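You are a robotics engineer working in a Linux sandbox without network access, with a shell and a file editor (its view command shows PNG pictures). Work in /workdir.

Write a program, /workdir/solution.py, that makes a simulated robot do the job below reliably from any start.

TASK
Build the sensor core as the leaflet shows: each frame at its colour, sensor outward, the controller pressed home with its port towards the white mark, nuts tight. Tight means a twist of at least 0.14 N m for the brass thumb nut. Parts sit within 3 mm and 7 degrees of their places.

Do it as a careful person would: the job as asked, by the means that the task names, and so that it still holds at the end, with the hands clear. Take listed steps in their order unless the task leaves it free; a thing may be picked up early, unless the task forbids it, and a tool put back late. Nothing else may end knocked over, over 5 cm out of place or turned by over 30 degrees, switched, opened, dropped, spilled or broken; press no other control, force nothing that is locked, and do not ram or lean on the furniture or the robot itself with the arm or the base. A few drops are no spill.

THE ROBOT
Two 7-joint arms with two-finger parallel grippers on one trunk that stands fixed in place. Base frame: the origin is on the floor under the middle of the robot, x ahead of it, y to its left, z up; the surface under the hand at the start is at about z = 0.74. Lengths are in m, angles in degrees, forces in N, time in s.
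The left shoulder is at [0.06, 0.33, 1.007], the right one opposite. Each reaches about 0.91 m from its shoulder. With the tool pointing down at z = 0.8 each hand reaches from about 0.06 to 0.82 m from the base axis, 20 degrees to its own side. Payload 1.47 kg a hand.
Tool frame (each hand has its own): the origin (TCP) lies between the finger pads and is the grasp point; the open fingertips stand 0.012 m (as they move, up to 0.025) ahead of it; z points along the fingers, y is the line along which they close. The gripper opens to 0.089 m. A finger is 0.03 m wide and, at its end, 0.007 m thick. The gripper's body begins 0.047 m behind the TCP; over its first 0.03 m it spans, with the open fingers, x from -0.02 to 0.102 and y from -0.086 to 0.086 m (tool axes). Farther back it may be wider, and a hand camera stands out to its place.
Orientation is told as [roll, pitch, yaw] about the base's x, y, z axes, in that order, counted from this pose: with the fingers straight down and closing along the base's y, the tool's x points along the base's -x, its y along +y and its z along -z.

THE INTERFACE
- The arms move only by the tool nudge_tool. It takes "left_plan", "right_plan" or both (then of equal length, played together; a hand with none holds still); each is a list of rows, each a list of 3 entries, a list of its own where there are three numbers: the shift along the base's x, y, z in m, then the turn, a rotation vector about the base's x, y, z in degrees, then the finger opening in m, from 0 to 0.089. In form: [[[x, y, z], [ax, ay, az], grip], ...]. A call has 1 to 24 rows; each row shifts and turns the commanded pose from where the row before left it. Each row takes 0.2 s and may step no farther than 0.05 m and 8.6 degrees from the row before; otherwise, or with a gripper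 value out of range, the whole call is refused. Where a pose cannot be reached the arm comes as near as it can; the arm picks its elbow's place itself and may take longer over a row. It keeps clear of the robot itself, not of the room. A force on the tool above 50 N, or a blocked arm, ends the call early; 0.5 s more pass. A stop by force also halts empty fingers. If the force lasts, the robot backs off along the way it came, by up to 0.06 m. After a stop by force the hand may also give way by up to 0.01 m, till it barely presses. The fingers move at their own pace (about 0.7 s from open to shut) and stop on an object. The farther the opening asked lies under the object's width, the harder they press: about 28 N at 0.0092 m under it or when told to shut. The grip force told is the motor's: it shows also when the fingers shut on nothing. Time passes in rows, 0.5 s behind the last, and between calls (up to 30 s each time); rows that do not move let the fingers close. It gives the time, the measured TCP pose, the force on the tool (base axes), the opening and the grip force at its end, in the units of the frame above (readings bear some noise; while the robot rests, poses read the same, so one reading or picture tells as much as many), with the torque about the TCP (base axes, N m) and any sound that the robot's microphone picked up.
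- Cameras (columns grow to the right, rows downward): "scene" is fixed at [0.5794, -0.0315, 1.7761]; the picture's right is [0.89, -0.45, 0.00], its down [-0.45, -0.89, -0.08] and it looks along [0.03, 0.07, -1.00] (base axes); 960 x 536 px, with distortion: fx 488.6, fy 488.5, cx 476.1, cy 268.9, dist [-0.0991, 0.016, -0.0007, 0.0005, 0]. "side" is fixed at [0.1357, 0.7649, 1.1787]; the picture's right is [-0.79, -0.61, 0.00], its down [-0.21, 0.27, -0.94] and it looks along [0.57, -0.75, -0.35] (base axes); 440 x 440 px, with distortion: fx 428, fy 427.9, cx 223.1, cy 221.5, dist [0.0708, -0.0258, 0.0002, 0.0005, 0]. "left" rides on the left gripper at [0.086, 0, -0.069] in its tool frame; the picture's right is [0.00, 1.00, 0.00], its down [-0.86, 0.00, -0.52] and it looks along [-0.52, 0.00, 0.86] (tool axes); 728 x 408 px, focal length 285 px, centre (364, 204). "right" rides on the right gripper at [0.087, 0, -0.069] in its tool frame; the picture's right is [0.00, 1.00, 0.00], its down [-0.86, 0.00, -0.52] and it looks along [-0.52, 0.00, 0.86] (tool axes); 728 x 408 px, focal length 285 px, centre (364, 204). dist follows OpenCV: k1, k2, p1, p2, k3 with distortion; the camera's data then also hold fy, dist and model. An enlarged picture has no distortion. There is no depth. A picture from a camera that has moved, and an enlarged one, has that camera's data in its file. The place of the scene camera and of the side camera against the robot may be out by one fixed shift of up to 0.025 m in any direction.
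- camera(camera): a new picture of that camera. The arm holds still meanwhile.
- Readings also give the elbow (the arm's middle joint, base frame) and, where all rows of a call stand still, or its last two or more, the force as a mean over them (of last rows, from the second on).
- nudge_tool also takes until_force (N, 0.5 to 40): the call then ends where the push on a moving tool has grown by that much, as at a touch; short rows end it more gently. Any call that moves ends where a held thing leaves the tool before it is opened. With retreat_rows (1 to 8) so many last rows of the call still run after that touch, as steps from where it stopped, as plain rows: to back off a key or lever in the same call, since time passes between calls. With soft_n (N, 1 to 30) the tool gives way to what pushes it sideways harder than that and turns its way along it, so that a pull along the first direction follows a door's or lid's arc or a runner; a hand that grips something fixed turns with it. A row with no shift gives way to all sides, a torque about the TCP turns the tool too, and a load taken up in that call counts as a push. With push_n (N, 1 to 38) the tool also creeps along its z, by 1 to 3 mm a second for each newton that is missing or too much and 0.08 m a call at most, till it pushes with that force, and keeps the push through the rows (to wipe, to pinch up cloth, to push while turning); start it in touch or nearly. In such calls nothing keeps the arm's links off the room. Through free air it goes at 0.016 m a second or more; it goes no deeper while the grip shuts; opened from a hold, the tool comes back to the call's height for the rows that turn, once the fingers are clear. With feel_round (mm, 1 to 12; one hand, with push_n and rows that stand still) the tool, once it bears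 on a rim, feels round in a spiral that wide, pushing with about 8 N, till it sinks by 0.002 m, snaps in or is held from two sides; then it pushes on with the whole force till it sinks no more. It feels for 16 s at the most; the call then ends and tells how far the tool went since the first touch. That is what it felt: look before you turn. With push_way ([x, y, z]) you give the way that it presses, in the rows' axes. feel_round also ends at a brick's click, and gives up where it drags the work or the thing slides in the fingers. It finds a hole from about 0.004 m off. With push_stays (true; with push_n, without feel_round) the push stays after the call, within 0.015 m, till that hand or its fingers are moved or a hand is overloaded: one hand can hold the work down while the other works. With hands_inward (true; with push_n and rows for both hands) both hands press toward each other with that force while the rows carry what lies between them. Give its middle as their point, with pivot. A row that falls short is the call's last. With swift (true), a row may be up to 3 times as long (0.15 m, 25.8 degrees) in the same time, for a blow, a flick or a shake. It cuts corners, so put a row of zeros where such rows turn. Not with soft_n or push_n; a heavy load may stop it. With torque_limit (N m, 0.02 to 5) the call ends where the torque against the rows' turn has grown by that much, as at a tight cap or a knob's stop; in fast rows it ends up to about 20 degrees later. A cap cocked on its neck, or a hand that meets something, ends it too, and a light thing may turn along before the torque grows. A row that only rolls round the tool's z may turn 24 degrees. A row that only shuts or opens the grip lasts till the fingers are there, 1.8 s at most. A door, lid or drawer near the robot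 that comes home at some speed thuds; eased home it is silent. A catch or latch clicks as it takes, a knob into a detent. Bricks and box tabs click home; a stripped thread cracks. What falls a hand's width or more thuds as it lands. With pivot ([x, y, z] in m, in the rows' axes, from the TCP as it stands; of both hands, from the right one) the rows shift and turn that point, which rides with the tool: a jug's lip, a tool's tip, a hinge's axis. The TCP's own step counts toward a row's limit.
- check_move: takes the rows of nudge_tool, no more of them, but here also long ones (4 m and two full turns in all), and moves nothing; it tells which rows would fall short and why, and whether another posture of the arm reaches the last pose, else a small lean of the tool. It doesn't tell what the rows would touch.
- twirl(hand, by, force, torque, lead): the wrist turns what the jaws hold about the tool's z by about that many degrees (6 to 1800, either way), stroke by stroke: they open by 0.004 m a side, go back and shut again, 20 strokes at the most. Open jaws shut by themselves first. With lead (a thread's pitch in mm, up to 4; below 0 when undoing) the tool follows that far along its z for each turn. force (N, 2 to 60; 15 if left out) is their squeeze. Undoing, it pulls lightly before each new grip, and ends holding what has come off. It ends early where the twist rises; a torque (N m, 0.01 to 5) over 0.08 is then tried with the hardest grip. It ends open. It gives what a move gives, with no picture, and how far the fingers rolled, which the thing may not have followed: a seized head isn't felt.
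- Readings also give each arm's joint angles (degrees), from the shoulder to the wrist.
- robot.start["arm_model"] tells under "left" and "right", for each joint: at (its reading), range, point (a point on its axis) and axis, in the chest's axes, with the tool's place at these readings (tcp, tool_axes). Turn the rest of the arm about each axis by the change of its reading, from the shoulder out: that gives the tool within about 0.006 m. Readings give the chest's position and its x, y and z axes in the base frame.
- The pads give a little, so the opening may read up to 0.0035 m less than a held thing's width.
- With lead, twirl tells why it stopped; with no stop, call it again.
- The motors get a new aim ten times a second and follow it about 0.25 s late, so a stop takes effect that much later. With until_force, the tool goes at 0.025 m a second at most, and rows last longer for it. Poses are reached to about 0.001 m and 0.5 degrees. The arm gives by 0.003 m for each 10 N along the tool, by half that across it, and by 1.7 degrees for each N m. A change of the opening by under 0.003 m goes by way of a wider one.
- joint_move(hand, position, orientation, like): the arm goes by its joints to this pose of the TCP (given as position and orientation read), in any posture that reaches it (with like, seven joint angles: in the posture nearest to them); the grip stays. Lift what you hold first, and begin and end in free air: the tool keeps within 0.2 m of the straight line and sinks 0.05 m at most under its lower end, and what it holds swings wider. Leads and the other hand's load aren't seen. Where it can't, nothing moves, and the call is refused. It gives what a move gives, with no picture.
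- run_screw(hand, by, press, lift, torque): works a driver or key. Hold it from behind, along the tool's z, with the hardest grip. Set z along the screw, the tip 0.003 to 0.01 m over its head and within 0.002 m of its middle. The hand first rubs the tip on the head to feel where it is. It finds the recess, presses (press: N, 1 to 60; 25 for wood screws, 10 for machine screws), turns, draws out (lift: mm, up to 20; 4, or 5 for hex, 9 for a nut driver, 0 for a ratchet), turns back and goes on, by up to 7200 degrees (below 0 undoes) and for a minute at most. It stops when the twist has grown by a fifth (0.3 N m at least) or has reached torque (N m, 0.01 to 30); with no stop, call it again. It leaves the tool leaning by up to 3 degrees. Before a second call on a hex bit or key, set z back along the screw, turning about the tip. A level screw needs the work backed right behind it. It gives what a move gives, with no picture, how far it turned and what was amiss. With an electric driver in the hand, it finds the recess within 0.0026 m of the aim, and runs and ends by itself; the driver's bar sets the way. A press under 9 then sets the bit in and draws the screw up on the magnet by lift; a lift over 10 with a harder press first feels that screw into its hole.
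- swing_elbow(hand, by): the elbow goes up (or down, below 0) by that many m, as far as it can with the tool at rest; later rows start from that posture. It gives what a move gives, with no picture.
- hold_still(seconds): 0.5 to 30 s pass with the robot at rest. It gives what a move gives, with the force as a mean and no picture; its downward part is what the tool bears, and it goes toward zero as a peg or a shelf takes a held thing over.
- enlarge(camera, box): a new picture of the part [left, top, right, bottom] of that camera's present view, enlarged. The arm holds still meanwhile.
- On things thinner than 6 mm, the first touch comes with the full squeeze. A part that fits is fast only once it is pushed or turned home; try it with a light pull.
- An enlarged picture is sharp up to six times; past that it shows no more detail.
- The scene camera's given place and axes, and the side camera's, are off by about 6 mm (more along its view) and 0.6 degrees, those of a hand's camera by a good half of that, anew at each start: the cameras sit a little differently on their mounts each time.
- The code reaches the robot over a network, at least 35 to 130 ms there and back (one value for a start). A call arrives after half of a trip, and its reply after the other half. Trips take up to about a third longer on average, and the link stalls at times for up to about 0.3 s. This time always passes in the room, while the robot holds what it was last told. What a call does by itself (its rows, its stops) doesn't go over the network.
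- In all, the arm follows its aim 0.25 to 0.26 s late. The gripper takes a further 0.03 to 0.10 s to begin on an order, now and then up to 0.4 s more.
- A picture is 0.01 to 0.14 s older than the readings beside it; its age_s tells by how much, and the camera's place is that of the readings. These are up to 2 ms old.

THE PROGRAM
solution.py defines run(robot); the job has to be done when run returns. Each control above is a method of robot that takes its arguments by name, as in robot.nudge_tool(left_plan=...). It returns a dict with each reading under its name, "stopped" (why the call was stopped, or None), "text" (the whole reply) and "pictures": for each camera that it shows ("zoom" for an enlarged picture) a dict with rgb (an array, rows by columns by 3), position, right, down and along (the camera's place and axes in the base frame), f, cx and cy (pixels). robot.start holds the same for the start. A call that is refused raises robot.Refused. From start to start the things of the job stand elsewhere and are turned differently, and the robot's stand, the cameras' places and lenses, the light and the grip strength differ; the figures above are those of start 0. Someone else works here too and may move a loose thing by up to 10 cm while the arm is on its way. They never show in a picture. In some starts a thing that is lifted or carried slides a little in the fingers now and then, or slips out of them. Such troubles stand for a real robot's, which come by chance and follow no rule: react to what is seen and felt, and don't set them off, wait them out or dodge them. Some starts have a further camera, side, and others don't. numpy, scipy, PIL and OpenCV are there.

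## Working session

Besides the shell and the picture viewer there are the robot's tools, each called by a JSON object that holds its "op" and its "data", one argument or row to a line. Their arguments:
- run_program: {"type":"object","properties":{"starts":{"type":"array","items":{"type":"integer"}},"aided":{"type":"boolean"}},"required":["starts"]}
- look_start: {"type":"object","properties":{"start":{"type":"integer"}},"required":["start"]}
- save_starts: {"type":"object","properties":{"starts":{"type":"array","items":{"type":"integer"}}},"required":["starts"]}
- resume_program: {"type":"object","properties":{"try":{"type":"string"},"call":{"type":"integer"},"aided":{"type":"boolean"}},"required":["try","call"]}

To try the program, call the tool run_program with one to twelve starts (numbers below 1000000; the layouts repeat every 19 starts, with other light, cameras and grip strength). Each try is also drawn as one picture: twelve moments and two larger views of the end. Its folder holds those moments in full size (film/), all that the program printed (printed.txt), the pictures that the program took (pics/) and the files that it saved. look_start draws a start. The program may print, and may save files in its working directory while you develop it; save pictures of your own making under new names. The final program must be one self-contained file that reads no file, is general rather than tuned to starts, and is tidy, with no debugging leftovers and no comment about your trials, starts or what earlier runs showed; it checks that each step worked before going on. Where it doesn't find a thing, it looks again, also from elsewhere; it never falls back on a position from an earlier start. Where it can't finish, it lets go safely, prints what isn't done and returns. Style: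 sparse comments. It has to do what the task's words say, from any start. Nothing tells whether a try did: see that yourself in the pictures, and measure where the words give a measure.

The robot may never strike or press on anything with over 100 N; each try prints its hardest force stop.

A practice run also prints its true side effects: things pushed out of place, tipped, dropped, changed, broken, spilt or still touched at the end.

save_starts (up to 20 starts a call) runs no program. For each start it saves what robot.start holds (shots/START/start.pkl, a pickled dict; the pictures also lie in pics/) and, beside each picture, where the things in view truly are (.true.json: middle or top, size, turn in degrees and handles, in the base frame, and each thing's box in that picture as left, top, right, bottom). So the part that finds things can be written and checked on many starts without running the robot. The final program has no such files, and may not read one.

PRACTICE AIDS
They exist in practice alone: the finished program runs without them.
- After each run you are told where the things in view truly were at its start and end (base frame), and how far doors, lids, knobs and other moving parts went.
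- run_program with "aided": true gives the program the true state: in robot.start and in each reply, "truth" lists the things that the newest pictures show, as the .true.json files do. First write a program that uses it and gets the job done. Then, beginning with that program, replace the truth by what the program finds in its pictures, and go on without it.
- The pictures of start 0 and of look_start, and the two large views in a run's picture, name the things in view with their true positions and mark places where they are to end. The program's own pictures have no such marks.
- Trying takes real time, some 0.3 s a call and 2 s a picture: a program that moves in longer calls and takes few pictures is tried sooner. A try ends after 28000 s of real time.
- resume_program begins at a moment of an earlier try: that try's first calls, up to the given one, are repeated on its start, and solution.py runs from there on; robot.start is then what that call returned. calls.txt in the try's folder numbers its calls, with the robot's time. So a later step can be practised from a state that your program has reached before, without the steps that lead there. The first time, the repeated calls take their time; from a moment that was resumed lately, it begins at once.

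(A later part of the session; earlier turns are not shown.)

```bash
cd /workdir && wc -l src/*.py dbg.py && cat mk ed.py && cat src/a_geom.py src/e_kinds.py
```

```text
  244 src/a_geom.py
  200 src/b_models.py
  296 src/c_vision.py
  231 src/d_arm.py
  160 src/e_kinds.py
  315 src/f_bench.py
  247 src/g_hands.py
  336 src/h_build.py
   60 dbg.py
 2089 total
#!/bin/bash
# ./mk: development build; ./mk final: the clean program
cd /workdir
if [ "$1" = final ]; then cat src/[a-y]_*.py | grep -v '#dbg' > solution.py
else cat src/[a-y]_*.py dbg.py $1 > solution.py; fi
python3 -m py_compile solution.py && python3 -m pyflakes solution.py 2>/dev/null | head
def sub(path, a, b):
    s=open(path).read(); assert s.count(a)==1, (path,a,s.count(a)); open(path,'w').write(s.replace(a,b))
"""Builds the sensor core: finds each part by its edges, picks it up and seats it."""
import math
from dataclasses import dataclass
from functools import cached_property, lru_cache
from itertools import chain, permutations, product, takewhile

import cv2
import numpy as np
from scipy.spatial.transform import Rotation

MM = 1e-3
TABLE = 0.74
EX, EY, EZ = np.eye(3)
DOWN = np.diag([-1.0, 1.0, -1.0])


class Trouble(Exception):
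    """A move did not work; it is worth another try."""


class Lost(Exception):
    """The job cannot go on."""


# ---------------------------------------------------------------- geometry

def rot(vector):
    return cv2.Rodrigues(np.radians(np.asarray(vector, float)))[0]


def rotvec(R):
    return Rotation.from_matrix(R).as_rotvec(degrees=True)


def rz(angle):
    return rot(EZ * angle)


def pose(R=None, p=(0, 0, 0)):
    T = np.eye(4)
    if R is not None:
        T[:3, :3] = R
    T[:3, 3] = p
    return T


def at(x=0.0, y=0.0, z=0.0, yaw=0.0):
    """A pose from millimetres and a heading."""
    return pose(rz(yaw), np.array([x, y, z]) * MM)


def inv(T):
    return pose(T[:3, :3].T, -T[:3, :3].T @ T[:3, 3])


def apply(T, points):
    return np.asarray(points) @ T[:3, :3].T + T[:3, 3]


def shifted(T, shift):
    return pose(T[:3, :3], T[:3, 3] + shift)


def lifted(T, height):
    return shifted(T, EZ * height)


def turned(T, vector, about):
    R = rot(vector)
    return pose(R @ T[:3, :3], about + R @ (T[:3, 3] - about))


def unit(v):
    return v / np.maximum(np.linalg.norm(v, axis=-1, keepdims=True), 1e-12)


def norm(v):
    return math.sqrt(np.vdot(v, v))


def wrap(angle, period=360.0):
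    return (angle + period / 2) % period - period / 2


def heading(v):
    return math.degrees(math.atan2(v[1], v[0]))


def towards(angle):
    return rz(angle)[:, 0]


def between(a, b):
    return math.degrees(math.acos(max(-1, min(1, a @ b / (norm(a) * norm(b))))))


def rect(x0, x1, y0, y1, radius=0.0):
    if not radius:
        return np.array([[x0, y0], [x1, y0], [x1, y1], [x0, y1]], float)
    centres = rect(x0 + radius, x1 - radius, y0 + radius, y1 - radius)
    return np.array([c + radius * towards(180 + 90 * k + a)[:2]
                     for k, c in enumerate(centres) for a in (0, 30, 60, 90)])


def circle(x, y, radius):
    n = int(np.clip(radius * 3, 12, 48))
    return np.array([(x, y) + radius / np.cos(np.pi / n) * towards(360 * k / n)[:2] for k in range(n)])


def quarters(points):
    return [np.asarray(points, float) @ rz(90 * k)[:2, :2].T for k in range(4)]


def sides(polygon):
    return zip(polygon, np.roll(polygon, -1, 0))


class Shape:
    """The edges that show in a picture and the convex solids that hide or block, built in mm."""

    def __init__(self, step=2.0):
        self.step, self.rows, self.solids, self.marks = step, [], [], []

    def edge(self, a, b, face, other=None, smooth=False):
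        a, b = np.array(a, float), np.array(b, float)
        count = max(1, int(norm(b - a) / self.step + 0.37))
        for k in range(count):
            point = (a + (b - a) * (k + 0.5) / count) * MM
            self.rows.append([*point, *unit(b - a), *face, *(face if other is None else other), smooth])

    def paint(self, polygon, z, face=EZ, closed=True):
        for a, b in list(sides(polygon))[:None if closed else -1]:
            self.edge([*a, z], [*b, z], face)

    def mark(self, colour, spots, z):
        self.marks += [(colour, np.array([x, y, z + 0.4]) * MM) for x, y in spots]

    def walls(self, polygon, z0, z1, rims="oo", hole=False, closed=True):
        """Edges of an anticlockwise outline drawn out from z0 to z1.

        The lower and the upper rim each count always (a), only as the outline (o) or never (-).
        """
        along = unit(np.roll(polygon, -1, 0) - polygon)
        out = np.c_[along[:, 1], -along[:, 0], np.zeros(len(polygon))] * (-1 if hole else 1)
        for k, (a, b) in enumerate(list(sides(polygon))[:None if closed else -1]):
            for kind, z, face in zip(rims, (z0, z1), (-EZ, EZ)):
                if kind != "-":
                    self.edge([*a, z], [*b, z], face, out[k], kind == "o")
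            if not hole and z1 - z0 > 4:
                self.edge([*a, z0], [*a, z1], out[k - 1], out[k], True)

    def rolled(self, x, y, radius, z, up):
        """Outlines of the four rounded edges round a box's top or bottom."""
        for k, (reach, half) in enumerate(((x, y), (y, x)) * 2):
            R = rz(90 * k)
            for a in range(0, 91, 15):
                point, first, second = (rot(-EY * up * b)[:, 0] for b in (a, max(a - 7.5, 0), min(a + 7.5, 90)))
                middle = [reach, 0, z] + radius * point
                self.edge(R @ (middle - EY * half), R @ (middle + EY * half), R @ first, R @ second, True)

    def solid(self, polygon, z0, z1):
        polygon = polygon[::max(1, len(polygon) // 12)]
        along = unit(np.roll(polygon, -1, 0) - polygon)
        out = np.c_[along[:, 1], -along[:, 0], np.zeros(len(polygon))]
        limits = np.r_[(out[:, :2] * polygon).sum(1), z1, -z0]
        corners = np.array([[*p, z] for p in polygon for z in (z0, z1)])
        self.solids.append((np.vstack([out, EZ, -EZ]), limits * MM, corners * MM))

    def prism(self, polygon, z0, z1, rims="oo"):
        self.walls(polygon, z0, z1, rims)
        self.solid(polygon, z0, z1)

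    def include(self, other, T):
        """Takes in another shape's edges and solids at that pose."""
        R, rows = T[:3, :3], other.table
        self.rows += np.c_[apply(T, rows[:, :3]), rows[:, 3:12] @ np.kron(np.eye(3), R.T), rows[:, 12]].tolist()
        self.solids += [(normals @ R.T, limits + normals @ R.T @ T[:3, 3], apply(T, corners))
                        for normals, limits, corners in other.solids]

    @cached_property
    def table(self):
        return np.array(self.rows)

    @cached_property
    def corners(self):
        return np.vstack([s[2] for s in self.solids])

    @cached_property
    def middle(self):
        return (self.corners.min(0) + self.corners.max(0)) / 2

    @cached_property
    def radius(self):
        return np.linalg.norm(self.corners - self.middle, axis=1).max()

    @cached_property
    def skin(self):
        """Points over the solids' surfaces."""
        points = []
        for _, _, corners in self.solids:
            low, high = corners[::2], corners[1::2]
            ring = np.vstack([np.linspace(a, b, int(norm(b - a) / 0.004) + 1, endpoint=False)
                              for a, b in sides(low)])
            height = high[0, 2] - low[0, 2]
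            points += [ring + EZ * h for h in np.linspace(0, height, int(height / 0.005) + 2)]
            core = (ring[::2] + ring.mean(0)) / 2
            points += [core, core + EZ * height]
        return np.vstack(points)

    def hides(self, points, eye, margin):
        hidden = np.zeros(len(points), bool)
        if not (np.linalg.norm(np.cross(unit(points - eye), self.middle - eye), axis=1) < self.radius + margin).any():
            return hidden
        for normals, limits, _ in self.solids:
            room = limits + margin - points @ normals.T
            rate = (eye - points) @ normals.T
            t = room / np.where(np.abs(rate) < 1e-9, 1e-9, rate)
            enter = np.where(rate <= -1e-9, t, 0).max(1)
            leave = np.where(rate > -1e-9, t, 1).min(1)
            hidden |= np.maximum(enter, 0) < leave
        return hidden

    def gap(self, points):
        """About how far the nearest of the points is from the solids."""
        return min((points @ normals.T - limits).max(1).min() for normals, limits, _ in self.solids)

    def seen(self, T, eye, hiders=(), most=700):
        """Edge points in sight from the eye, with their directions, in the base frame."""
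        rows = self.table
        local = apply(inv(T), eye)
        ray = unit(local - rows[:, :3])
        first, second = (ray * rows[:, 6:9]).sum(1) > 0.02, (ray * rows[:, 9:12]).sum(1) > 0.02
        keep = np.where(rows[:, 12] > 0, first ^ second, first | second)
        rows = rows[keep & (np.abs((ray * rows[:, 3:6]).sum(1)) < 0.96)]
        if len(rows) > most:
            rows = rows[np.linspace(0, len(rows) - 1, most).astype(int)]
        rows = rows[~self.hides(rows[:, :3], local, -0.25 * MM)]
        points, along = apply(T, rows[:, :3]), rows[:, 3:6] @ T[:3, :3].T
        for shape, where in hiders:
            back = inv(where)
            free = ~shape.hides(apply(back, points), apply(back, eye), 0.3 * MM)
            points, along = points[free], along[free]
        return points, along


# ---------------------------------------------------------------- the kinds of things

@dataclass(frozen=True)
class Pinch:
    """A place to grip, in mm: the fingers close along `across` with their tips `depth` past the centre."""
    centre: tuple
    across: tuple
    width: float
    depth: float
    cost: float = 0


@dataclass(eq=False)
class Kind:
    """A rest is a pose in which the thing can lie on the table; after `period` degrees it looks the same."""
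    name: str
    shape: Shape
    period: float
    rests: list
    pinches: tuple = ()

    @property
    def stable(self):
        return [rest for rest in self.rests if np.abs(rest[2, :3]).max() > 0.99]

    def tipping(self, rest):
        """From how far off a rest the thing still drops back into it, with a good margin."""
        corners = apply(rest, self.shape.corners)
        return 0.55 * np.degrees(np.arctan2(np.ptp(corners[:, :2], axis=0).min(), np.ptp(corners[:, 2])))

    def tipped(self, T, rest):
        """By how many degrees a pose is off a rest."""
        if self.period == 1:
            return abs(between(T[2, :3], EZ) - between(rest[2, :3], EZ))
        return between(T[2, :3], rest[2, :3])

    def headings(self, rest, step):
        period = self.period if abs(rest[2, 2]) > 0.99 else 360
        return np.linspace(0, period, int(period / step) + 1, endpoint=False)


@dataclass(eq=False)
class Thing:
    kind: Kind
    T: np.ndarray
    score: float = 0.0
    measured: bool = False
    seated: bool = False

    @property
    def body(self):
        return self.kind.shape, self.T

    @property
    def middle(self):
        return apply(self.T, self.kind.shape.middle)

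    @property
    def corners(self):
        return apply(self.T, self.kind.shape.corners)


def resting(shape, turn=(0, 0, 0), height=0.0):
    R = rot(turn)
    middle = R @ shape.middle
    return pose(R, (-middle[0], -middle[1], height * MM - (shape.corners @ R[2]).min()))


def kind(name, shape, period, rests, *pinches):
    return Kind(name, shape, period, [resting(shape, *rest) for rest in rests], pinches)


def all_round(height, width, depth, step):
    return [Pinch((0, 0, height), tuple(towards(a)), width, depth) for a in range(0, 180, step)]


X, Y, Z = (1, 0, 0), (0, 1, 0), (0, 0, 1)
UPRIGHT, RAISED, FLIPPED = ((0, 0, 0), 0), ((0, 0, 0), 8), ((180, 0, 0), 0)
BASE = kind("base", base_shape(), 360, [UPRIGHT], Pinch((-38.5, 0, 33), X, 6.8, 9), Pinch((38.5, 0, 33), X, 6.8, 9))
BATTERY = kind("battery", battery_shape(), 360, [UPRIGHT], Pinch((0, 0, 10.5), Y, 27.4, 5), Pinch((0, 0, 10.5), X, 62.4, 5, 20))
MOTOR = kind("motor", motor_shape(), 180, [UPRIGHT], *all_round(13, 34.8, 6, 90))
DECK = kind("deck", deck_shape(), 360, [((0, 0, 0), 10), UPRIGHT],
            Pinch((0, 0, 7), Y, 29, 3.5), Pinch((0, 0, 0.8), Y, 44, 3, 8),
            Pinch((0, 12.75, 7), X, 40, 2.5, 15), Pinch((0, -12.75, 7), X, 40, 2.5, 15))
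CONTROLLER = kind("controller", controller_shape(), 360, [UPRIGHT],
                  Pinch((0, 0, 8.8), Y, 29.1, 4), Pinch((0.2, 0, 9.5), X, 52.2, 4.5, 20))
POSTS = kind("post", post_shape(), 90, [RAISED], *all_round(70, 17.8, 10, 90))
FRAMES = {colour: kind(f"{colour} frame", frame_shape(colour), 360, [((90, 0, 0), 4.3)], Pinch((0, 37.3, 0), Z, 2, 10))
          for colour in SIDES}
TOP = kind("top frame", top_shape(), 90, [UPRIGHT], *all_round(19, 22, 9, 45))
NUT = kind("nut", nut_shape(), 1, [UPRIGHT, RAISED, FLIPPED, ((48, 0, 0), 0), ((90, 0, 0), 0)], *all_round(8, 22, 4, 15))
STAND = kind("stand", stand_shape(), 360, [UPRIGHT])
RACK = kind("rack", rack_shape(), 180, [UPRIGHT])

LEVEL, FREE = (5, 5, 0.01, 0.002, 0.002, 5), (4, 4, 4, 5, 5, 5)


def judged(kind, T, views, hiders=(), play=LEVEL, reaches=(1.6, 1.0, 0.6)):
    """The thing as fitted from that pose, scored by its edges and its colours."""
    edges, T = fit(kind.shape, T, views, play, hiders=hiders, reaches=reaches)
    return Thing(kind, T, np.sqrt(edges * max(0.0, tint(kind.shape, T, views, hiders))))


def levelled(thing):
    """The pose without the small tilt that a fit leaves on a thing that rests."""
    for rest in thing.kind.stable:
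        up = thing.T[:3, :3] @ rest[2, :3]
        if between(up, EZ) < np.degrees(0.0009 / thing.kind.shape.radius):
            return turned(thing.T, np.degrees(np.cross(up, EZ)), thing.middle)
    return thing.T


def refined(kind, T, views, span, turns, hiders=(), play=LEVEL, step=0.0015):
    """The best fit near a pose, within a span and over the given turns about the vertical."""
    middle = apply(T, kind.shape.middle)
    poses = [turned(T, EZ * angle, middle) for angle in turns]
    found = sweep(kind.shape, poses, views, grid(span, step), step, hiders, keep=min(3, len(poses)))
    return max((judged(kind, T, views, hiders, play) for _, T in found), key=lambda thing: thing.score)


def search(kind, view, centre, span, rests=None, keep=3, hiders=()):
    """Things of a kind in a picture, the likeliest first."""
    fine, found = np.degrees(0.0025 / kind.shape.radius), []
    for rest in kind.rests[:1] if rests is None else rests:
        seeds = spots(kind.shape, rest, kind.headings(rest, max(6, 1.5 * fine)), view, centre, span, keep)
        for score, T in seeds:
            if score > 0.55 * seeds[0][0]:
                turns = kind.headings(rest, fine)
                if kind.shape.radius > 0.085:
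                    turns = np.arange(-6, 7) * fine
                found.append(refined(kind, T, [view], 0.009, turns, hiders))
    return sorted(found, key=lambda thing: -thing.score)


@dataclass(frozen=True, eq=False)
class Step:
    """A part's seat in the core, how far above it the fit begins (mm), and the tool's greatest lean there."""
    kind: Kind
    seat: np.ndarray
    entry: float
    lean: float

    def seats(self):
        return [self.seat @ at(yaw=a) for a in range(0, 360, max(15, int(self.kind.period)))]


RODS = quarters([ROD, ROD])
FOOT = np.array([(x, y, 0.006) for x, y in product(np.linspace(-0.07, 0.07, 15), repeat=2)])
STEPS = [
    Step(BATTERY, at(0, -19, FLOOR), 4.1, 20),
    Step(MOTOR, at(0, 19.5, FLOOR - 0.3), 4.4, 20),
    Step(DECK, at(0, 0, SUPPORT), 5.7, 16),
    Step(CONTROLLER, at(0, 0, SUPPORT + 3.9), 6.2, 8),
    *(Step(POSTS, at(x, y, FLOOR), ROD_TIP - FLOOR, 50) for x, y in RODS),
    *(Step(FRAMES[colour], at(yaw=SIDES[colour] + 90) @ at(0, -ROD, FLOOR + 41.8) @ pose(rot(EX * 90)), 72.2, 50)
      for colour in ("blue", "green", "red", "yellow")),
    Step(TOP, at(0, 0, FLOOR + POST), ROD_TIP - FLOOR - POST, 20),
    *(Step(NUT, at(x, y, FLOOR + POST + 3), ROD_TIP - FLOOR - POST - 3, 1) for x, y in RODS),
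]
```

```bash
cd /workdir && cat src/h_build.py
```

```text
# ---------------------------------------------------------------- building

TIGHT = 0.22


class Builder(Handler):
    def watch(self, arm, thing, zoom):
        """A view of the core from the side, by the hand that is not at work."""
        eye, point, options = self.other(arm), thing.middle, []
        for azimuth, slant in product(range(50, 171, 15), (50, 62)):
            T = stance(point, eye.side * azimuth, 0.38, slant, 27)
            if eye.reaches(T) and (self.above_all(eye, T) == T).all():
                flat = abs(towards(eye.side * azimuth) @ arm.T[:3, 1])
                options.append((abs(azimuth - 100) / 90 + abs(slant - 62) / 100 + abs(flat - 0.75), T))
        if not options:
            return []
        T = min(options, key=lambda option: option[0])[1]
        if norm(eye.T[:3, 3] - T[:3, 3]) > 0.06:
            if eye.grip < OPEN:
                eye.fingers(OPEN)
            try:
                self.travel(eye, T)
            except Trouble:
                return []
        view = eye.view(zoom)
        view.hiders.append(arm.hand)
        return [view]

    def views(self, arm, thing):
        zoom = np.vstack([around(thing.corners, 0.01), self.core.corners])
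        return [arm.view(zoom), *self.watch(arm, thing, zoom)]

    def measure_core(self, views):
        kind = self.assembly()
        hiders = self.near(self.core.middle, 0.15, *(thing for thing in self.things if thing.seated))
        score, T = fit(kind.shape, self.core.T, views, LEVEL, hiders=hiders, reaches=(2.5, 1.6, 1.0, 0.6, 0.4))
        if score < 0.45:
            T = refined(kind, self.core.T, views, 0.012, range(-8, 9, 2), hiders).T
            score = agreement(kind.shape, T, views, hiders)
        note("core", round(score, 2), T, (T - self.core.T)[:3, 3] * 1e3)  #dbg
        self.core.measured = score > 0.35
        if not self.core.measured:
            snap("core", views, [Thing(kind, T)])  #dbg
            raise Trouble("the base is no longer where it was")
        self.move_core(T)

    def inspect(self, arm):
        """Measures the held thing and the core from both hands."""
        thing, shape = arm.load, arm.load.kind.shape
        self.check_hold(arm)
        views = self.views(arm, thing)
        self.check_hold(arm)
        self.measure_core(views)
        hiders, axes = self.near(thing.middle, 0.15, thing), arm.T[:3, :3]
        pivot = apply(thing.T, np.array(arm.pinch.centre) * MM)
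        fine = min(4, np.degrees(0.002 / shape.radius))
        score, T = 0, thing.T
        for turns, span in ((6, 0.012), (18, 0.02)):
            poses = [turned(thing.T, axes[:, 1] * fine * k, pivot) for k in range(-turns, turns + 1)]
            found = sweep(shape, poses, views, grid(span, 0.001, axes[:, 0], axes[:, 2]), 0.001, hiders, 2)
            score, T = max((fit(shape, P, views, (3, 0.4, 3, 1, 4, 1), axes, pivot, hiders)
                            for P in (T, *(P for _, P in found))), key=lambda f: f[0])
            if score > 0.45:
                break
        note("in hand", round(score, 2), apply(inv(arm.T), apply(T, np.array(arm.pinch.centre) * MM)) * 1e3 - apply(inv(arm.T), pivot) * 1e3, rotvec(T[:3, :3] @ thing.T[:3, :3].T) @ axes)  #dbg
        snap("held", views, [Thing(thing.kind, T), self.core])  #dbg
        if score < 0.35:
            raise Trouble(f"the {thing.kind.name} cannot be made out in the fingers")
        if thing.kind in FRAMES.values():
            T = max(T, T @ pose(rot(EY * 180)), key=lambda P: tint(shape, P, views, hiders) + 0.1 * (P is T))
        if thing.kind is NUT and between(T[:3, 2], -axes[:, 2]) < 6:
            T = turned(T, np.degrees(np.cross(axes[:, 2], T[:3, 2])), apply(T, shape.middle))
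        thing.T, arm.held = T, inv(arm.T) @ T
        for other in self.things:
            if thing.kind is CONTROLLER and other.kind is DECK:
                other.T = judged(DECK, other.T, views, [thing.body, self.core.body]).T

    def home(self, step, seat=None):
        """Where a part belongs; the controller goes by the deck, which has some play."""
        core = self.core.T
        if step.kind is CONTROLLER:
            core = next(thing.T for thing in self.things if thing.kind is DECK) @ inv(STEPS[2].seat)
        return core @ (step.seat if seat is None else seat)

    def sits(self, thing, step, high=1.6):
        """Whether the thing is in its place, or at most so many millimetres over it."""
        home = self.home(step)
        shift, turn = thing.middle - apply(home, thing.kind.shape.middle), (inv(home) @ thing.T)[:3, :3]
        note("  off", shift * 1e3, between(turn[:, 2], EZ), wrap(heading(turn[:, 0]), thing.kind.period))  #dbg
        return (norm(shift[:2]) < 0.002 and -0.0025 < shift[2] < high * MM
                and between(turn[:, 2], EZ) < 6 and abs(wrap(heading(turn[:, 0]), thing.kind.period)) < 6)

    def bring(self, arm, step):
        """Carries the held part over its seat and returns the seat; None if it cannot go there as it is held."""
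        for _ in range(3):
            target, held = self.target(arm, arm.load, arm.pinch, arm.held, step), arm.held
            if target is None:
                return None
            self.travel(arm, lifted(self.core.T @ target[1] @ inv(held), step.entry * MM + 0.016))
            self.inspect(arm)
            corners = arm.load.kind.shape.corners
            if np.abs(apply(held, corners) - apply(arm.held, corners)).max() < 0.003:
                return target[1]
        raise Trouble(f"the {arm.load.kind.name} keeps shifting in the fingers")

    def feel_in(self, arm, goal, foot, entry, deep):
        """Lowers a part from just above its fit till it is `deep` into it, sliding about where it bears on the rim."""
        tare, misses = arm.force, 0
        for _ in range(45):
            shift, turn = arm.miss(goal, foot)
            push = arm.force - tare
            note("  feel", round((entry + shift[2]) * 1e3, 1), shift[:2] * -1e3, turn, push)  #dbg
            if entry + shift[2] > deep:
                return
            misses += push[2] > 2.5
            aside = 0.35 * MM * np.sqrt(max(0, misses - 3)) * towards(137.5 * misses)
            sink = -1.2 * MM if push[2] < 2.5 else 0 if push[2] < 6 else MM
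            arm.steer((0.8 * (shift + aside) + 0.1 * MM * push) * (1, 1, 0) + EZ * sink, turn, foot)
            self.check_hold(arm)
        raise Trouble(f"the {arm.load.kind.name} does not go in")

    def slide_home(self, arm, goal, foot, tare):
        """Follows the fit down, giving way sideways, till the part bears on its seat."""
        stride = 0.009
        for _ in range(25):
            shift, turn = arm.miss(goal, foot)
            push = arm.force - tare
            note("  slide", round(shift[2] * 1e3, 1), shift[:2] * -1e3, turn, push)  #dbg
            if push[2] > (5 if shift[2] > -0.002 else 12) or shift[2] > 0.01:
                return
            down = np.clip(-shift[2] - 0.002, 0.0015, stride)
            stopped = arm.steer((0.5 * shift + 0.12 * MM * push) * (1, 1, 0) - EZ * down, turn, foot,
                                int(down / 0.004) + 1, until_force=8)
            stride = 0.004 if stopped else min(2 * stride, 0.024)
            self.check_hold(arm)

    def plug(self, arm, goal, foot, entry):
        """Sets the pins squarely on their sockets and presses them in."""
        tare = arm.force
        for _ in range(40):
            shift, turn = arm.miss(goal, foot)
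            push = arm.force - tare
            note("  peck", round((entry + shift[2]) * 1e3, 1), shift[:2] * -1e3, turn, push)  #dbg
            square = norm(shift[:2]) < 0.5 * MM
            if square and (push[2] > 2.5 or entry + shift[2] > 0.002):
                break
            arm.steer(0.7 * shift * (1, 1, 0) + EZ * (1.5 * MM if push[2] > 2 else -MM), turn, foot)
        for _ in range(25):
            shift, turn = arm.miss(goal, foot)
            push = arm.force - tare
            note("  plug", round((entry + shift[2]) * 1e3, 1), shift[:2] * -1e3, turn, push, arm.read("torque"))  #dbg
            if push[2] > 15 or shift[2] > 0.001:
                break
            arm.steer(0.1 * MM * push * (1, 1, 0) - EZ * 0.002, turn, foot)

    def press(self, arm, home):
        """Presses the controller home with shut fingers."""
        tips = EZ * fingertip(0)
        goals = [tool(apply(home, np.array([-3, 0, 12.7]) * MM) + tips, heading(home[:3, 0]) + a) for a in (0, 180)]
        goal = min(goals, key=lambda T: abs(arm.wrist(T) - arm.wrist(arm.T)) + 500 * (not arm.reaches(T)))
        arm.fingers(0)
        self.travel(arm, lifted(goal, 0.012))
        arm.settle(lifted(goal, 0.007), tips, 0.001)
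        tare = arm.force
        for _ in range(14):
            shift, turn = arm.miss(goal, tips)
            push = arm.force - tare
            note("  press", shift * -1e3, push)  #dbg
            if push[2] > 24:
                break
            arm.steer(0.1 * MM * push * (1, 1, 0) - EZ * 0.003, turn, tips, 2)
        arm.steer(EZ * 0.03, STILL, tips, 4)
        self.rise(arm)
        arm.fingers(0.05)

    def start_nut(self, arm, goal, foot, entry, tare):
        """Lowers the nut over the rod's tip till it bears on the thread."""
        for _ in range(12):
            shift, turn = arm.miss(goal, foot)
            push = arm.force - tare
            note("  nut", round((entry + shift[2]) * 1e3, 1), shift[:2] * -1e3, turn, push)  #dbg
            if entry + shift[2] > 0.007:
                break
            if push[2] > 4:
                return
            arm.steer((0.5 * shift + 0.1 * MM * push) * (1, 1, 0) - EZ * 0.001, turn, foot)
            self.check_hold(arm)
        raise Trouble("the nut missed its rod")

    def tighten(self, arm, step):
        """Turns the nut in the fingers down its rod till it is tight."""
        nut, arm.load = arm.load, None
        for by in (900, 900, 720, 540):
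            reply = arm.call("twirl", hand=arm.name, by=by, lead=1, torque=TIGHT)
            note("twirl", arm.T, arm.wrist(arm.T), reply.get("fingers rolled"), reply["stopped"])  #dbg
            if reply["stopped"]:
                break
        nut.T, arm.aim = self.home(step), arm.T
        self.withdraw(arm, 0.034)
        if "torque asked for" not in (reply["stopped"] or ""):
            raise Trouble("the nut is not tight")

    def insert(self, arm, step, seat):
        thing, entry = arm.load, step.entry * MM
        goal = self.home(step, seat) @ inv(arm.held)
        foot = apply(arm.held, (0, -0.03, 0) if thing.kind in FRAMES.values() else STILL)
        arm.steer(*arm.miss(lifted(goal, entry + 0.003), foot), foot, 4, until_force=6)
        arm.settle(lifted(goal, entry + 0.002), foot)
        self.check_hold(arm)
        tare = arm.force
        if thing.kind is CONTROLLER:
            self.plug(arm, goal, foot, entry)
        elif thing.kind is NUT:
            self.feel_in(arm, goal, foot, entry, 0.002)
            self.start_nut(arm, goal, foot, entry, tare)
            return self.tighten(arm, step)
        else:
            self.feel_in(arm, goal, foot, entry, 0.003)
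            self.slide_home(arm, goal, foot, tare)
        self.release(arm)

    def confirm(self, arm, thing, step, high=1.6):
        """Makes sure that the thing is in its place, looking from other sides before it says no."""
        shape = thing.kind.shape
        for wrists in (None, ((60, 45), (170, 140, 300))):
            views = self.views(arm, thing) if wrists is None else [
                self.look(arm, thing.middle, side, 0.26, 35, around(self.core.corners, 0.015)) for side in wrists]
            self.measure_core(views)
            hiders = self.near(thing.middle, 0.15, thing)
            home = min((self.home(step, seat) for seat in step.seats()), key=lambda T: norm((T - thing.T)[:3, :3]))
            (_, raised), = sweep(shape, [home], views, np.outer(np.arange(30) * MM, EZ), MM, hiders, 1)
            score, T = max((fit(shape, P, views, (1.5, 1.5, 2, 2, 2, 2), hiders=hiders) for P in (home, raised, thing.T)),
                           key=lambda f: f[0])
            note("confirm", round(score, 2), T)  #dbg
            snap("confirm", views, [Thing(thing.kind, T), self.core])  #dbg
            if score > 0.3:
                thing.T = T
                if self.sits(thing, step, high):
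                    return
        raise Trouble(f"the {thing.kind.name} is not in its place")

    def attempt(self, step):
        """One go at a part, from wherever it now is; tells whether it is in."""
        kind, arm = step.kind, next((arm for arm in self.arms if arm.load), None)
        if not self.core.measured:
            self.find_core(self.other(arm) if arm else self.nearest(self.core.middle))
        thing = arm.load if arm else self.find(kind)
        begun = not arm and self.sits(thing, step, step.entry if kind in (NUT, CONTROLLER) else 1.6)
        if not arm and (kind is NUT or not begun):
            grasp = self.choose(thing, step)
            arm = grasp.arm
            self.pick(thing, grasp)
            if begun:
                self.tighten(arm, step)
            else:
                self.lift(arm)
        arm = arm or self.nearest(thing.middle)
        if arm.load:
            seat = self.bring(arm, step)
            if seat is None:
                self.set_down(arm)
                return False
            self.insert(arm, step, seat)
        if kind is CONTROLLER:
            self.confirm(arm, thing, step, step.entry + 1)
            self.press(arm, self.home(step))
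        self.confirm(arm, thing, step)
        thing.seated = True
        return True

    def recover(self, lay_down):
        """Gets the hands clear after a move that did not work."""
        for arm in self.arms:
            arm.aim = arm.T
            if arm.load and arm.holds:
                try:
                    self.lift(arm)
                    self.rise(arm)
                    if lay_down(arm.load):
                        self.set_down(arm)
                    continue
                except Trouble as trouble:
                    print(f"Also, {trouble}.")
                    if arm.load and arm.holds and arm.load.corners[:, 2].min() > self.ceiling(arm.load) - 0.01:
                        continue
            arm.load = None
            if arm.T[2, 3] < self.above_all(arm, arm.T)[2, 3] - 0.003:
                self.withdraw(arm, max(arm.grip, arm.gap + RELEASE))

    def persist(self, action, *arguments, tries=4):
        """Repeats an action till it goes through; a part is gripped anew after every second failure."""
        self.tried = []
        for count in range(tries):
            try:
                if action(*arguments) is not False:
                    return
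            except Trouble as trouble:
                print(f"Trying again: {trouble}.")
                note("TROUBLE", trouble)  #dbg
                self.recover(lambda thing: thing is self.core or count % 2 and thing.kind not in FRAMES.values())
        raise Lost("trying again did not help")

    def prepare(self):
        self.persist(self.survey)
        seen, arm = self.core.T, self.nearest(self.core.middle)
        self.persist(self.calibrate, arm)
        self.align_scene(seen)
        self.persist(self.sort_frames)
        self.persist(self.place_core, arm)
        self.persist(self.calibrate, self.other(arm))

    def finish(self):
        self.recover(lambda thing: True)
        for arm in self.arms:
            if not arm.load:
                self.park(arm)


def run(robot):
    builder, left = Builder(robot), list(STEPS)
    begin(builder)  #dbg
    try:
        builder.prepare()
        left = only(builder, left)  #dbg
        while left:
            note("==== step", left[0].kind.name)  #dbg
            builder.persist(builder.attempt, left[0], tries=9)
            left.pop(0)
    except (Lost, robot.Refused) as why:
        print(f"Stopped: {why}.")
    try:
        builder.finish()
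    except (Trouble, robot.Refused) as why:
        print(f"The hands are not parked: {why}.")
    print("Not done: " + ", ".join(step.kind.name for step in left) if left else "The sensor core is built.")
```

```bash
cd /workdir && cat src/g_hands.py
```

```text
# ---------------------------------------------------------------- handling things

SPARE, RELEASE = 14 * MM, 8 * MM
LEANS = (0, *(sign * lean for lean in (5, 10, 15, 21, 28, 36, 45, 60) for sign in (1, -1)))
STILL = np.zeros(3)


@dataclass(eq=False)
class Grasp:
    """`held` is the thing's pose in the tool frame."""
    arm: Arm
    pinch: Pinch
    held: np.ndarray
    cost: float


def lean_of(T):
    return between(T[:3, 2], -EZ)


def hand_points(T, opening):
    points = apply(T, hand_shape(round(min(opening, OPEN) / MM)).skin)
    return points[points[:, 2] < TABLE + 0.16]


def strain(arm, T):
    return 40 * max(0, arm.stretch(T) - 0.4)


class Handler(Bench):
    """Picks things up and puts them down."""

    def __init__(self, robot):
        super().__init__(robot)
        self.tried = []

    def grasps(self, thing):
        """The ways in which a hand can reach round the thing as it lies, the plainest first."""
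        height = self.ceiling(thing) - thing.corners[:, 2].min()
        pinches = [pinch for pinch in thing.kind.pinches if abs(thing.T[2, :3] @ pinch.across) < 0.15]
        ways = [(abs(lean) + 40 * (1 - share) + 2 * abs(aside) + pinch.cost, pinch, flip, lean, share, aside)
                for pinch, flip, lean, share, aside in product(pinches, (1, -1), LEANS, (1, 0.55, 0), (0, 5, -5, 10, -10))]
        for cost, pinch, flip, lean, share, aside in sorted(ways, key=lambda way: way[0]):
            y = flip * thing.T[:3, :3] @ pinch.across
            z = rot(y * lean) @ unit(y * y[2] - EZ)
            x = np.cross(y, z)
            tips = apply(thing.T, np.array(pinch.centre) * MM) + (z * pinch.depth * share + x * aside) * MM
            T = pose(np.c_[x, y, z], tips - z * fingertip(pinch.width * MM))
            if apply(T, hand_shape(round(pinch.width)).corners)[:, 2].min() > TABLE + 0.0015:
                yield from (Grasp(arm, pinch, inv(T) @ thing.T, cost) for arm in self.arms if arm.works(T, height))

    def room(self, thing, grasp):
        """The open hand's distance from the other things, or -1 if it would be on the thing itself."""
        points = hand_points(thing.T @ inv(grasp.held), grasp.pinch.width * MM + SPARE)
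        if thing.kind.shape.gap(apply(inv(thing.T), points)) < 0.001:
            return -1
        return self.clearance(points, thing)

    def target(self, arm, thing, pinch, held, step):
        """The best of the part's like seats for a hand that holds it so, with its cost; or None."""
        home, shape = self.core.T @ step.seat, thing.kind.shape
        lean = lean_of(home @ inv(held))
        if lean > step.lean + 1 or thing.kind is NUT and norm(apply(held, shape.middle)[:2]) > 0.003:
            return None
        height = max(step.entry * MM + 0.016, self.ceiling(thing) - apply(home, shape.corners)[:, 2].min())
        poses = [(seat, self.core.T @ seat @ inv(held)) for seat in step.seats()]
        options = [(2 * lean + abs(arm.wrist(T) - 170) / 30 + strain(arm, T), seat, T)
                   for seat, T in poses if arm.works(T, height)]
        for cost, seat, T in sorted(options, key=lambda option: option[0]):
            if self.clearance(hand_points(T, pinch.width * MM + RELEASE), thing) > 0.001:
                return cost, seat
        return None

    def laying(self, kind, pinch, held):
        """The best way to lay down a thing held so: the cost, and the tool's pose over the origin."""
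        if kind in FRAMES.values():
            return None
        options, hand = [], hand_shape(round(pinch.width))
        upright = np.degrees(np.arctan2(*(held[:3, :3] @ kind.rests[0][2, :3])[[0, 2]] * (1, -1)))
        for lean in (*range(-30, 71, 5), np.clip(upright, -30, 70)):
            T = pose(rot(EY * lean) @ DOWN)
            part = T @ held
            low = apply(part, kind.shape.corners)[:, 2].min()
            fall = max(0, low + 0.0015 - apply(T, hand.corners)[:, 2].min())
            off, rest = min(((kind.tipped(part, rest), rest) for rest in kind.stable), key=lambda option: option[0])
            if fall < 0.004 and off < kind.tipping(rest):
                cost = abs(lean) / 2 + 2 * off + 8000 * fall + 3 * kind.tipped(rest, kind.rests[0])
                options.append((cost, shifted(T, (*-apply(part, kind.shape.middle)[:2], TABLE + fall - low))))
        return min(options, key=lambda option: option[0], default=None)

    def choose(self, thing, step):
        """A grasp that takes the thing to its seat, or else to where it can be gripped anew."""
        best = (np.inf, None)
        for detour in (0, 100):
            for grasp in self.grasps(thing):
                if grasp.cost + detour >= best[0]:
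                    break
                onward = (self.laying(thing.kind, grasp.pinch, grasp.held) if detour
                          else self.target(grasp.arm, thing, grasp.pinch, grasp.held, step))
                if onward is None:
                    continue
                cost = grasp.cost + detour + onward[0] + strain(grasp.arm, thing.T @ inv(grasp.held))
                cost += 25 * sum(np.abs(grasp.held - held).max() < 0.1 for held in self.tried)
                if cost < best[0] and (room := self.room(thing, grasp)) > 0.0015:
                    best = min(best, (cost + 4000 * max(0, 0.008 - room), grasp), key=lambda option: option[0])
        if best[1] is None:
            raise Trouble(f"the {thing.kind.name} cannot be gripped where it lies")
        note("grasp", best[1].arm.name, round(best[0]), best[1].cost, best[1].pinch, thing.T @ inv(best[1].held))  #dbg
        return best[1]

    def pick(self, thing, grasp):
        arm, pinch = grasp.arm, grasp.pinch
        self.park(self.other(arm))
        self.rise(arm)
        arm.fingers(pinch.width * MM + SPARE)
        self.travel(arm, self.above_all(arm, thing.T @ inv(grasp.held)))
        view = arm.view(around(thing.corners, 0.008))
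        score, T = fit(thing.kind.shape, thing.T, [view], (1, 1, 0.01, 0.01, 0.01, 0.5),
                       hiders=self.near(thing.middle, 0.1, thing))
        note("before pick", score, (T - thing.T)[:3, 3] * 1e3)  #dbg
        snap("pick", [view], [Thing(thing.kind, T)])  #dbg
        if score < 0.3:
            raise Trouble(f"the {thing.kind.name} is no longer where it was")
        thing.T = T
        self.tried.append(grasp.held)
        goal, tips = thing.T @ inv(grasp.held), EZ * fingertip(pinch.width * MM)
        over = min(0.03, thing.corners[:, 2].max() + 0.006 - apply(goal, arm.hand[0].corners)[:, 2].min())
        stopped = arm.move(lifted(goal, over), step=0.01, until_force=8)
        if not stopped:
            arm.settle(lifted(goal, over), tips, 0.001)
            stopped = arm.steer(*arm.miss(lifted(goal, 0.001), tips), tips, int(over / 0.003) + 1, until_force=6)
        if stopped and arm.miss(goal, tips)[0][2] < -0.002:
            raise Trouble(f"the fingers met something beside the {thing.kind.name}")
        arm.settle(goal, tips)
        note("at grasp", *arm.miss(goal, tips), arm.force)  #dbg
        arm.fingers(0)
        note("gripped", arm.gap * 1e3, arm.force)  #dbg
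        if not -0.0045 < arm.gap - pinch.width * MM < 0.003 or arm.gap < 0.0006:
            raise Trouble(f"the fingers did not close on the {thing.kind.name}")
        held = inv(arm.T) @ thing.T
        across, centre = held[:3, :3] @ pinch.across, apply(held, np.array(pinch.centre) * MM)
        held = turned(held, np.degrees(np.cross(across, EY * np.sign(across[1]))), centre)
        arm.load, arm.pinch, arm.held = thing, pinch, shifted(held, -EY * centre[1])

    def lift(self, arm, height=0.025):
        stopped = arm.move(lifted(arm.aim, height), step=0.005, until_force=25)
        note("lifted", arm.gap * 1e3, arm.force)  #dbg
        self.check_hold(arm)
        if stopped:
            raise Trouble(f"the {arm.load.kind.name} does not come free")

    def release(self, arm):
        arm.load.T = arm.T @ arm.held
        arm.load = None
        self.withdraw(arm, arm.pinch.width * MM + RELEASE)

    def withdraw(self, arm, opening):
        arm.fingers(opening)
        arm.move(lifted(arm.aim, 0.03), step=0.008)
        self.rise(arm)

    def lower(self, arm, goal):
        """Brings a held thing from just over the table down on to it and lets go."""
        self.check_hold(arm)
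        arm.settle(lifted(goal, 0.015), within=0.0015)
        if not arm.steer(-EZ * 0.018, STILL, STILL, 12, until_force=4):
            arm.steer(-EZ * 0.004, STILL, STILL, 3, until_force=4)
        note("laid", *arm.miss(goal, np.zeros(3)), arm.force)  #dbg
        self.release(arm)

    def set_down(self, arm):
        """Lays the held thing on a free spot that both hands reach."""
        thing = arm.load
        laying = self.laying(thing.kind, arm.pinch, arm.held)
        if laying is None:
            raise Trouble(f"the {thing.kind.name} cannot be laid down")
        options = []
        for x, y in product(np.arange(0.36, 0.68, 0.02), np.arange(-0.36, 0.37, 0.02)):
            spot = np.array([x, y, TABLE + 0.005])
            room = self.clearance(spot + grid(thing.kind.shape.radius + 0.02, 0.008), thing)
            if room > 0.004:
                far = max(norm(other.shoulder - spot) for other in self.arms)
                options.append((0.5 * norm(spot - thing.middle) + 3 * max(0, far - 0.66) - 6 * room, x, y))
        for _, x, y in sorted(options)[:80]:
            azimuth = heading((x, y, 0) - arm.shoulder)
            for wrist in (90, 60, 120, 270, 240, 300, 180, 35):
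                T = pose(rz(azimuth + arm.side * wrist), (x, y, 0)) @ laying[1]
                if arm.works(T, 0.14) and self.clearance(hand_points(T, arm.gap + SPARE), thing) > 0.012:
                    self.travel(arm, lifted(T, 0.015))
                    return self.lower(arm, T)
        raise Trouble(f"there is no room to lay the {thing.kind.name} down")

    def core_site(self):
        """Where the base should stand for the hands to build on it; None if it does well where it is."""
        core = self.core
        posts = np.array([post.middle for post in self.loose(POSTS)])
        frames = [(step.seat, list(takewhile(lambda grasp: grasp.cost < 16, self.grasps(frame))))
                  for step in STEPS if step.kind in FRAMES.values() for frame in self.loose(step.kind)]

        def distant(T):
            rods = apply(T, np.c_[RODS, [0] * 4] * MM)
            able = [a for a in self.arms if np.linalg.norm((rods - a.shoulder)[:, :2], axis=1).max() < 0.675]
            served = any(np.linalg.norm((posts - a.shoulder)[:, :2], axis=1).max() < 0.69 for a in able)
            return 0.12 * (2 - len(able)) + (not served)

        def awkward(T):
            return sum(not any(g.arm.works(T @ at(yaw=turn) @ seat @ inv(g.held), 0.11) for g in grasps)
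                       for seat, grasps in frames for turn in (-12, 0, 12)) / 3

        best, options = (distant(core.T) + awkward(core.T), None), []
        for x, y, turn in product(np.arange(0.38, 0.62, 0.01), np.arange(-0.2, 0.21, 0.01), range(-45, 46, 15)):
            T = pose(rz(turn) @ core.T[:3, :3], (x, y, TABLE))
            options.append((distant(T) + 0.3 * norm(T[:3, 3] - core.T[:3, 3]) + abs(turn) / 4000 + 0.02, T))
        for cost, T in sorted(options, key=lambda option: option[0]):
            if cost >= best[0]:
                break
            room = self.clearance(apply(T, FOOT), core)
            cost += 3 * (0.03 - room)
            if room > 0.008 and cost < best[0]:
                best = min(best, (cost + awkward(T), T), key=lambda option: option[0])
        note("core to", best)  #dbg
        return best[1]

    def place_core(self, arm):
        """Brings the base to where the hands can build on it, close over the table if the way is free."""
        core = self.core
        if not core.measured:
            self.find_core(arm)
        site = self.core_site()
        if site is None:
            return
        grasps = (grasp for hand in (arm, self.other(arm)) for grasp in self.grasps(core) if grasp.arm is hand
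                  and hand.works(site @ inv(grasp.held), 0.13) and self.room(core, grasp) > 0.002)
        grasp = next(grasps, None)
        if grasp is None:
            raise Trouble("the base cannot be gripped where it stands")
        arm, core.measured = grasp.arm, False
        self.pick(core, grasp)
        self.lift(arm, 0.015)
        goal = site @ inv(arm.held)
        way = [np.vstack([hand_points(T, arm.gap), apply(lifted(T, -0.015) @ arm.held, FOOT)])
               for T in arm.line(arm.aim, lifted(goal, 0.015), 0.01)]
        if min(self.clearance(points, core) for points in way) < 0.004 or arm.move(lifted(goal, 0.015), step=0.015):
            self.check_hold(arm)
            self.travel(arm, lifted(goal, 0.015))
        self.lower(arm, goal)
```

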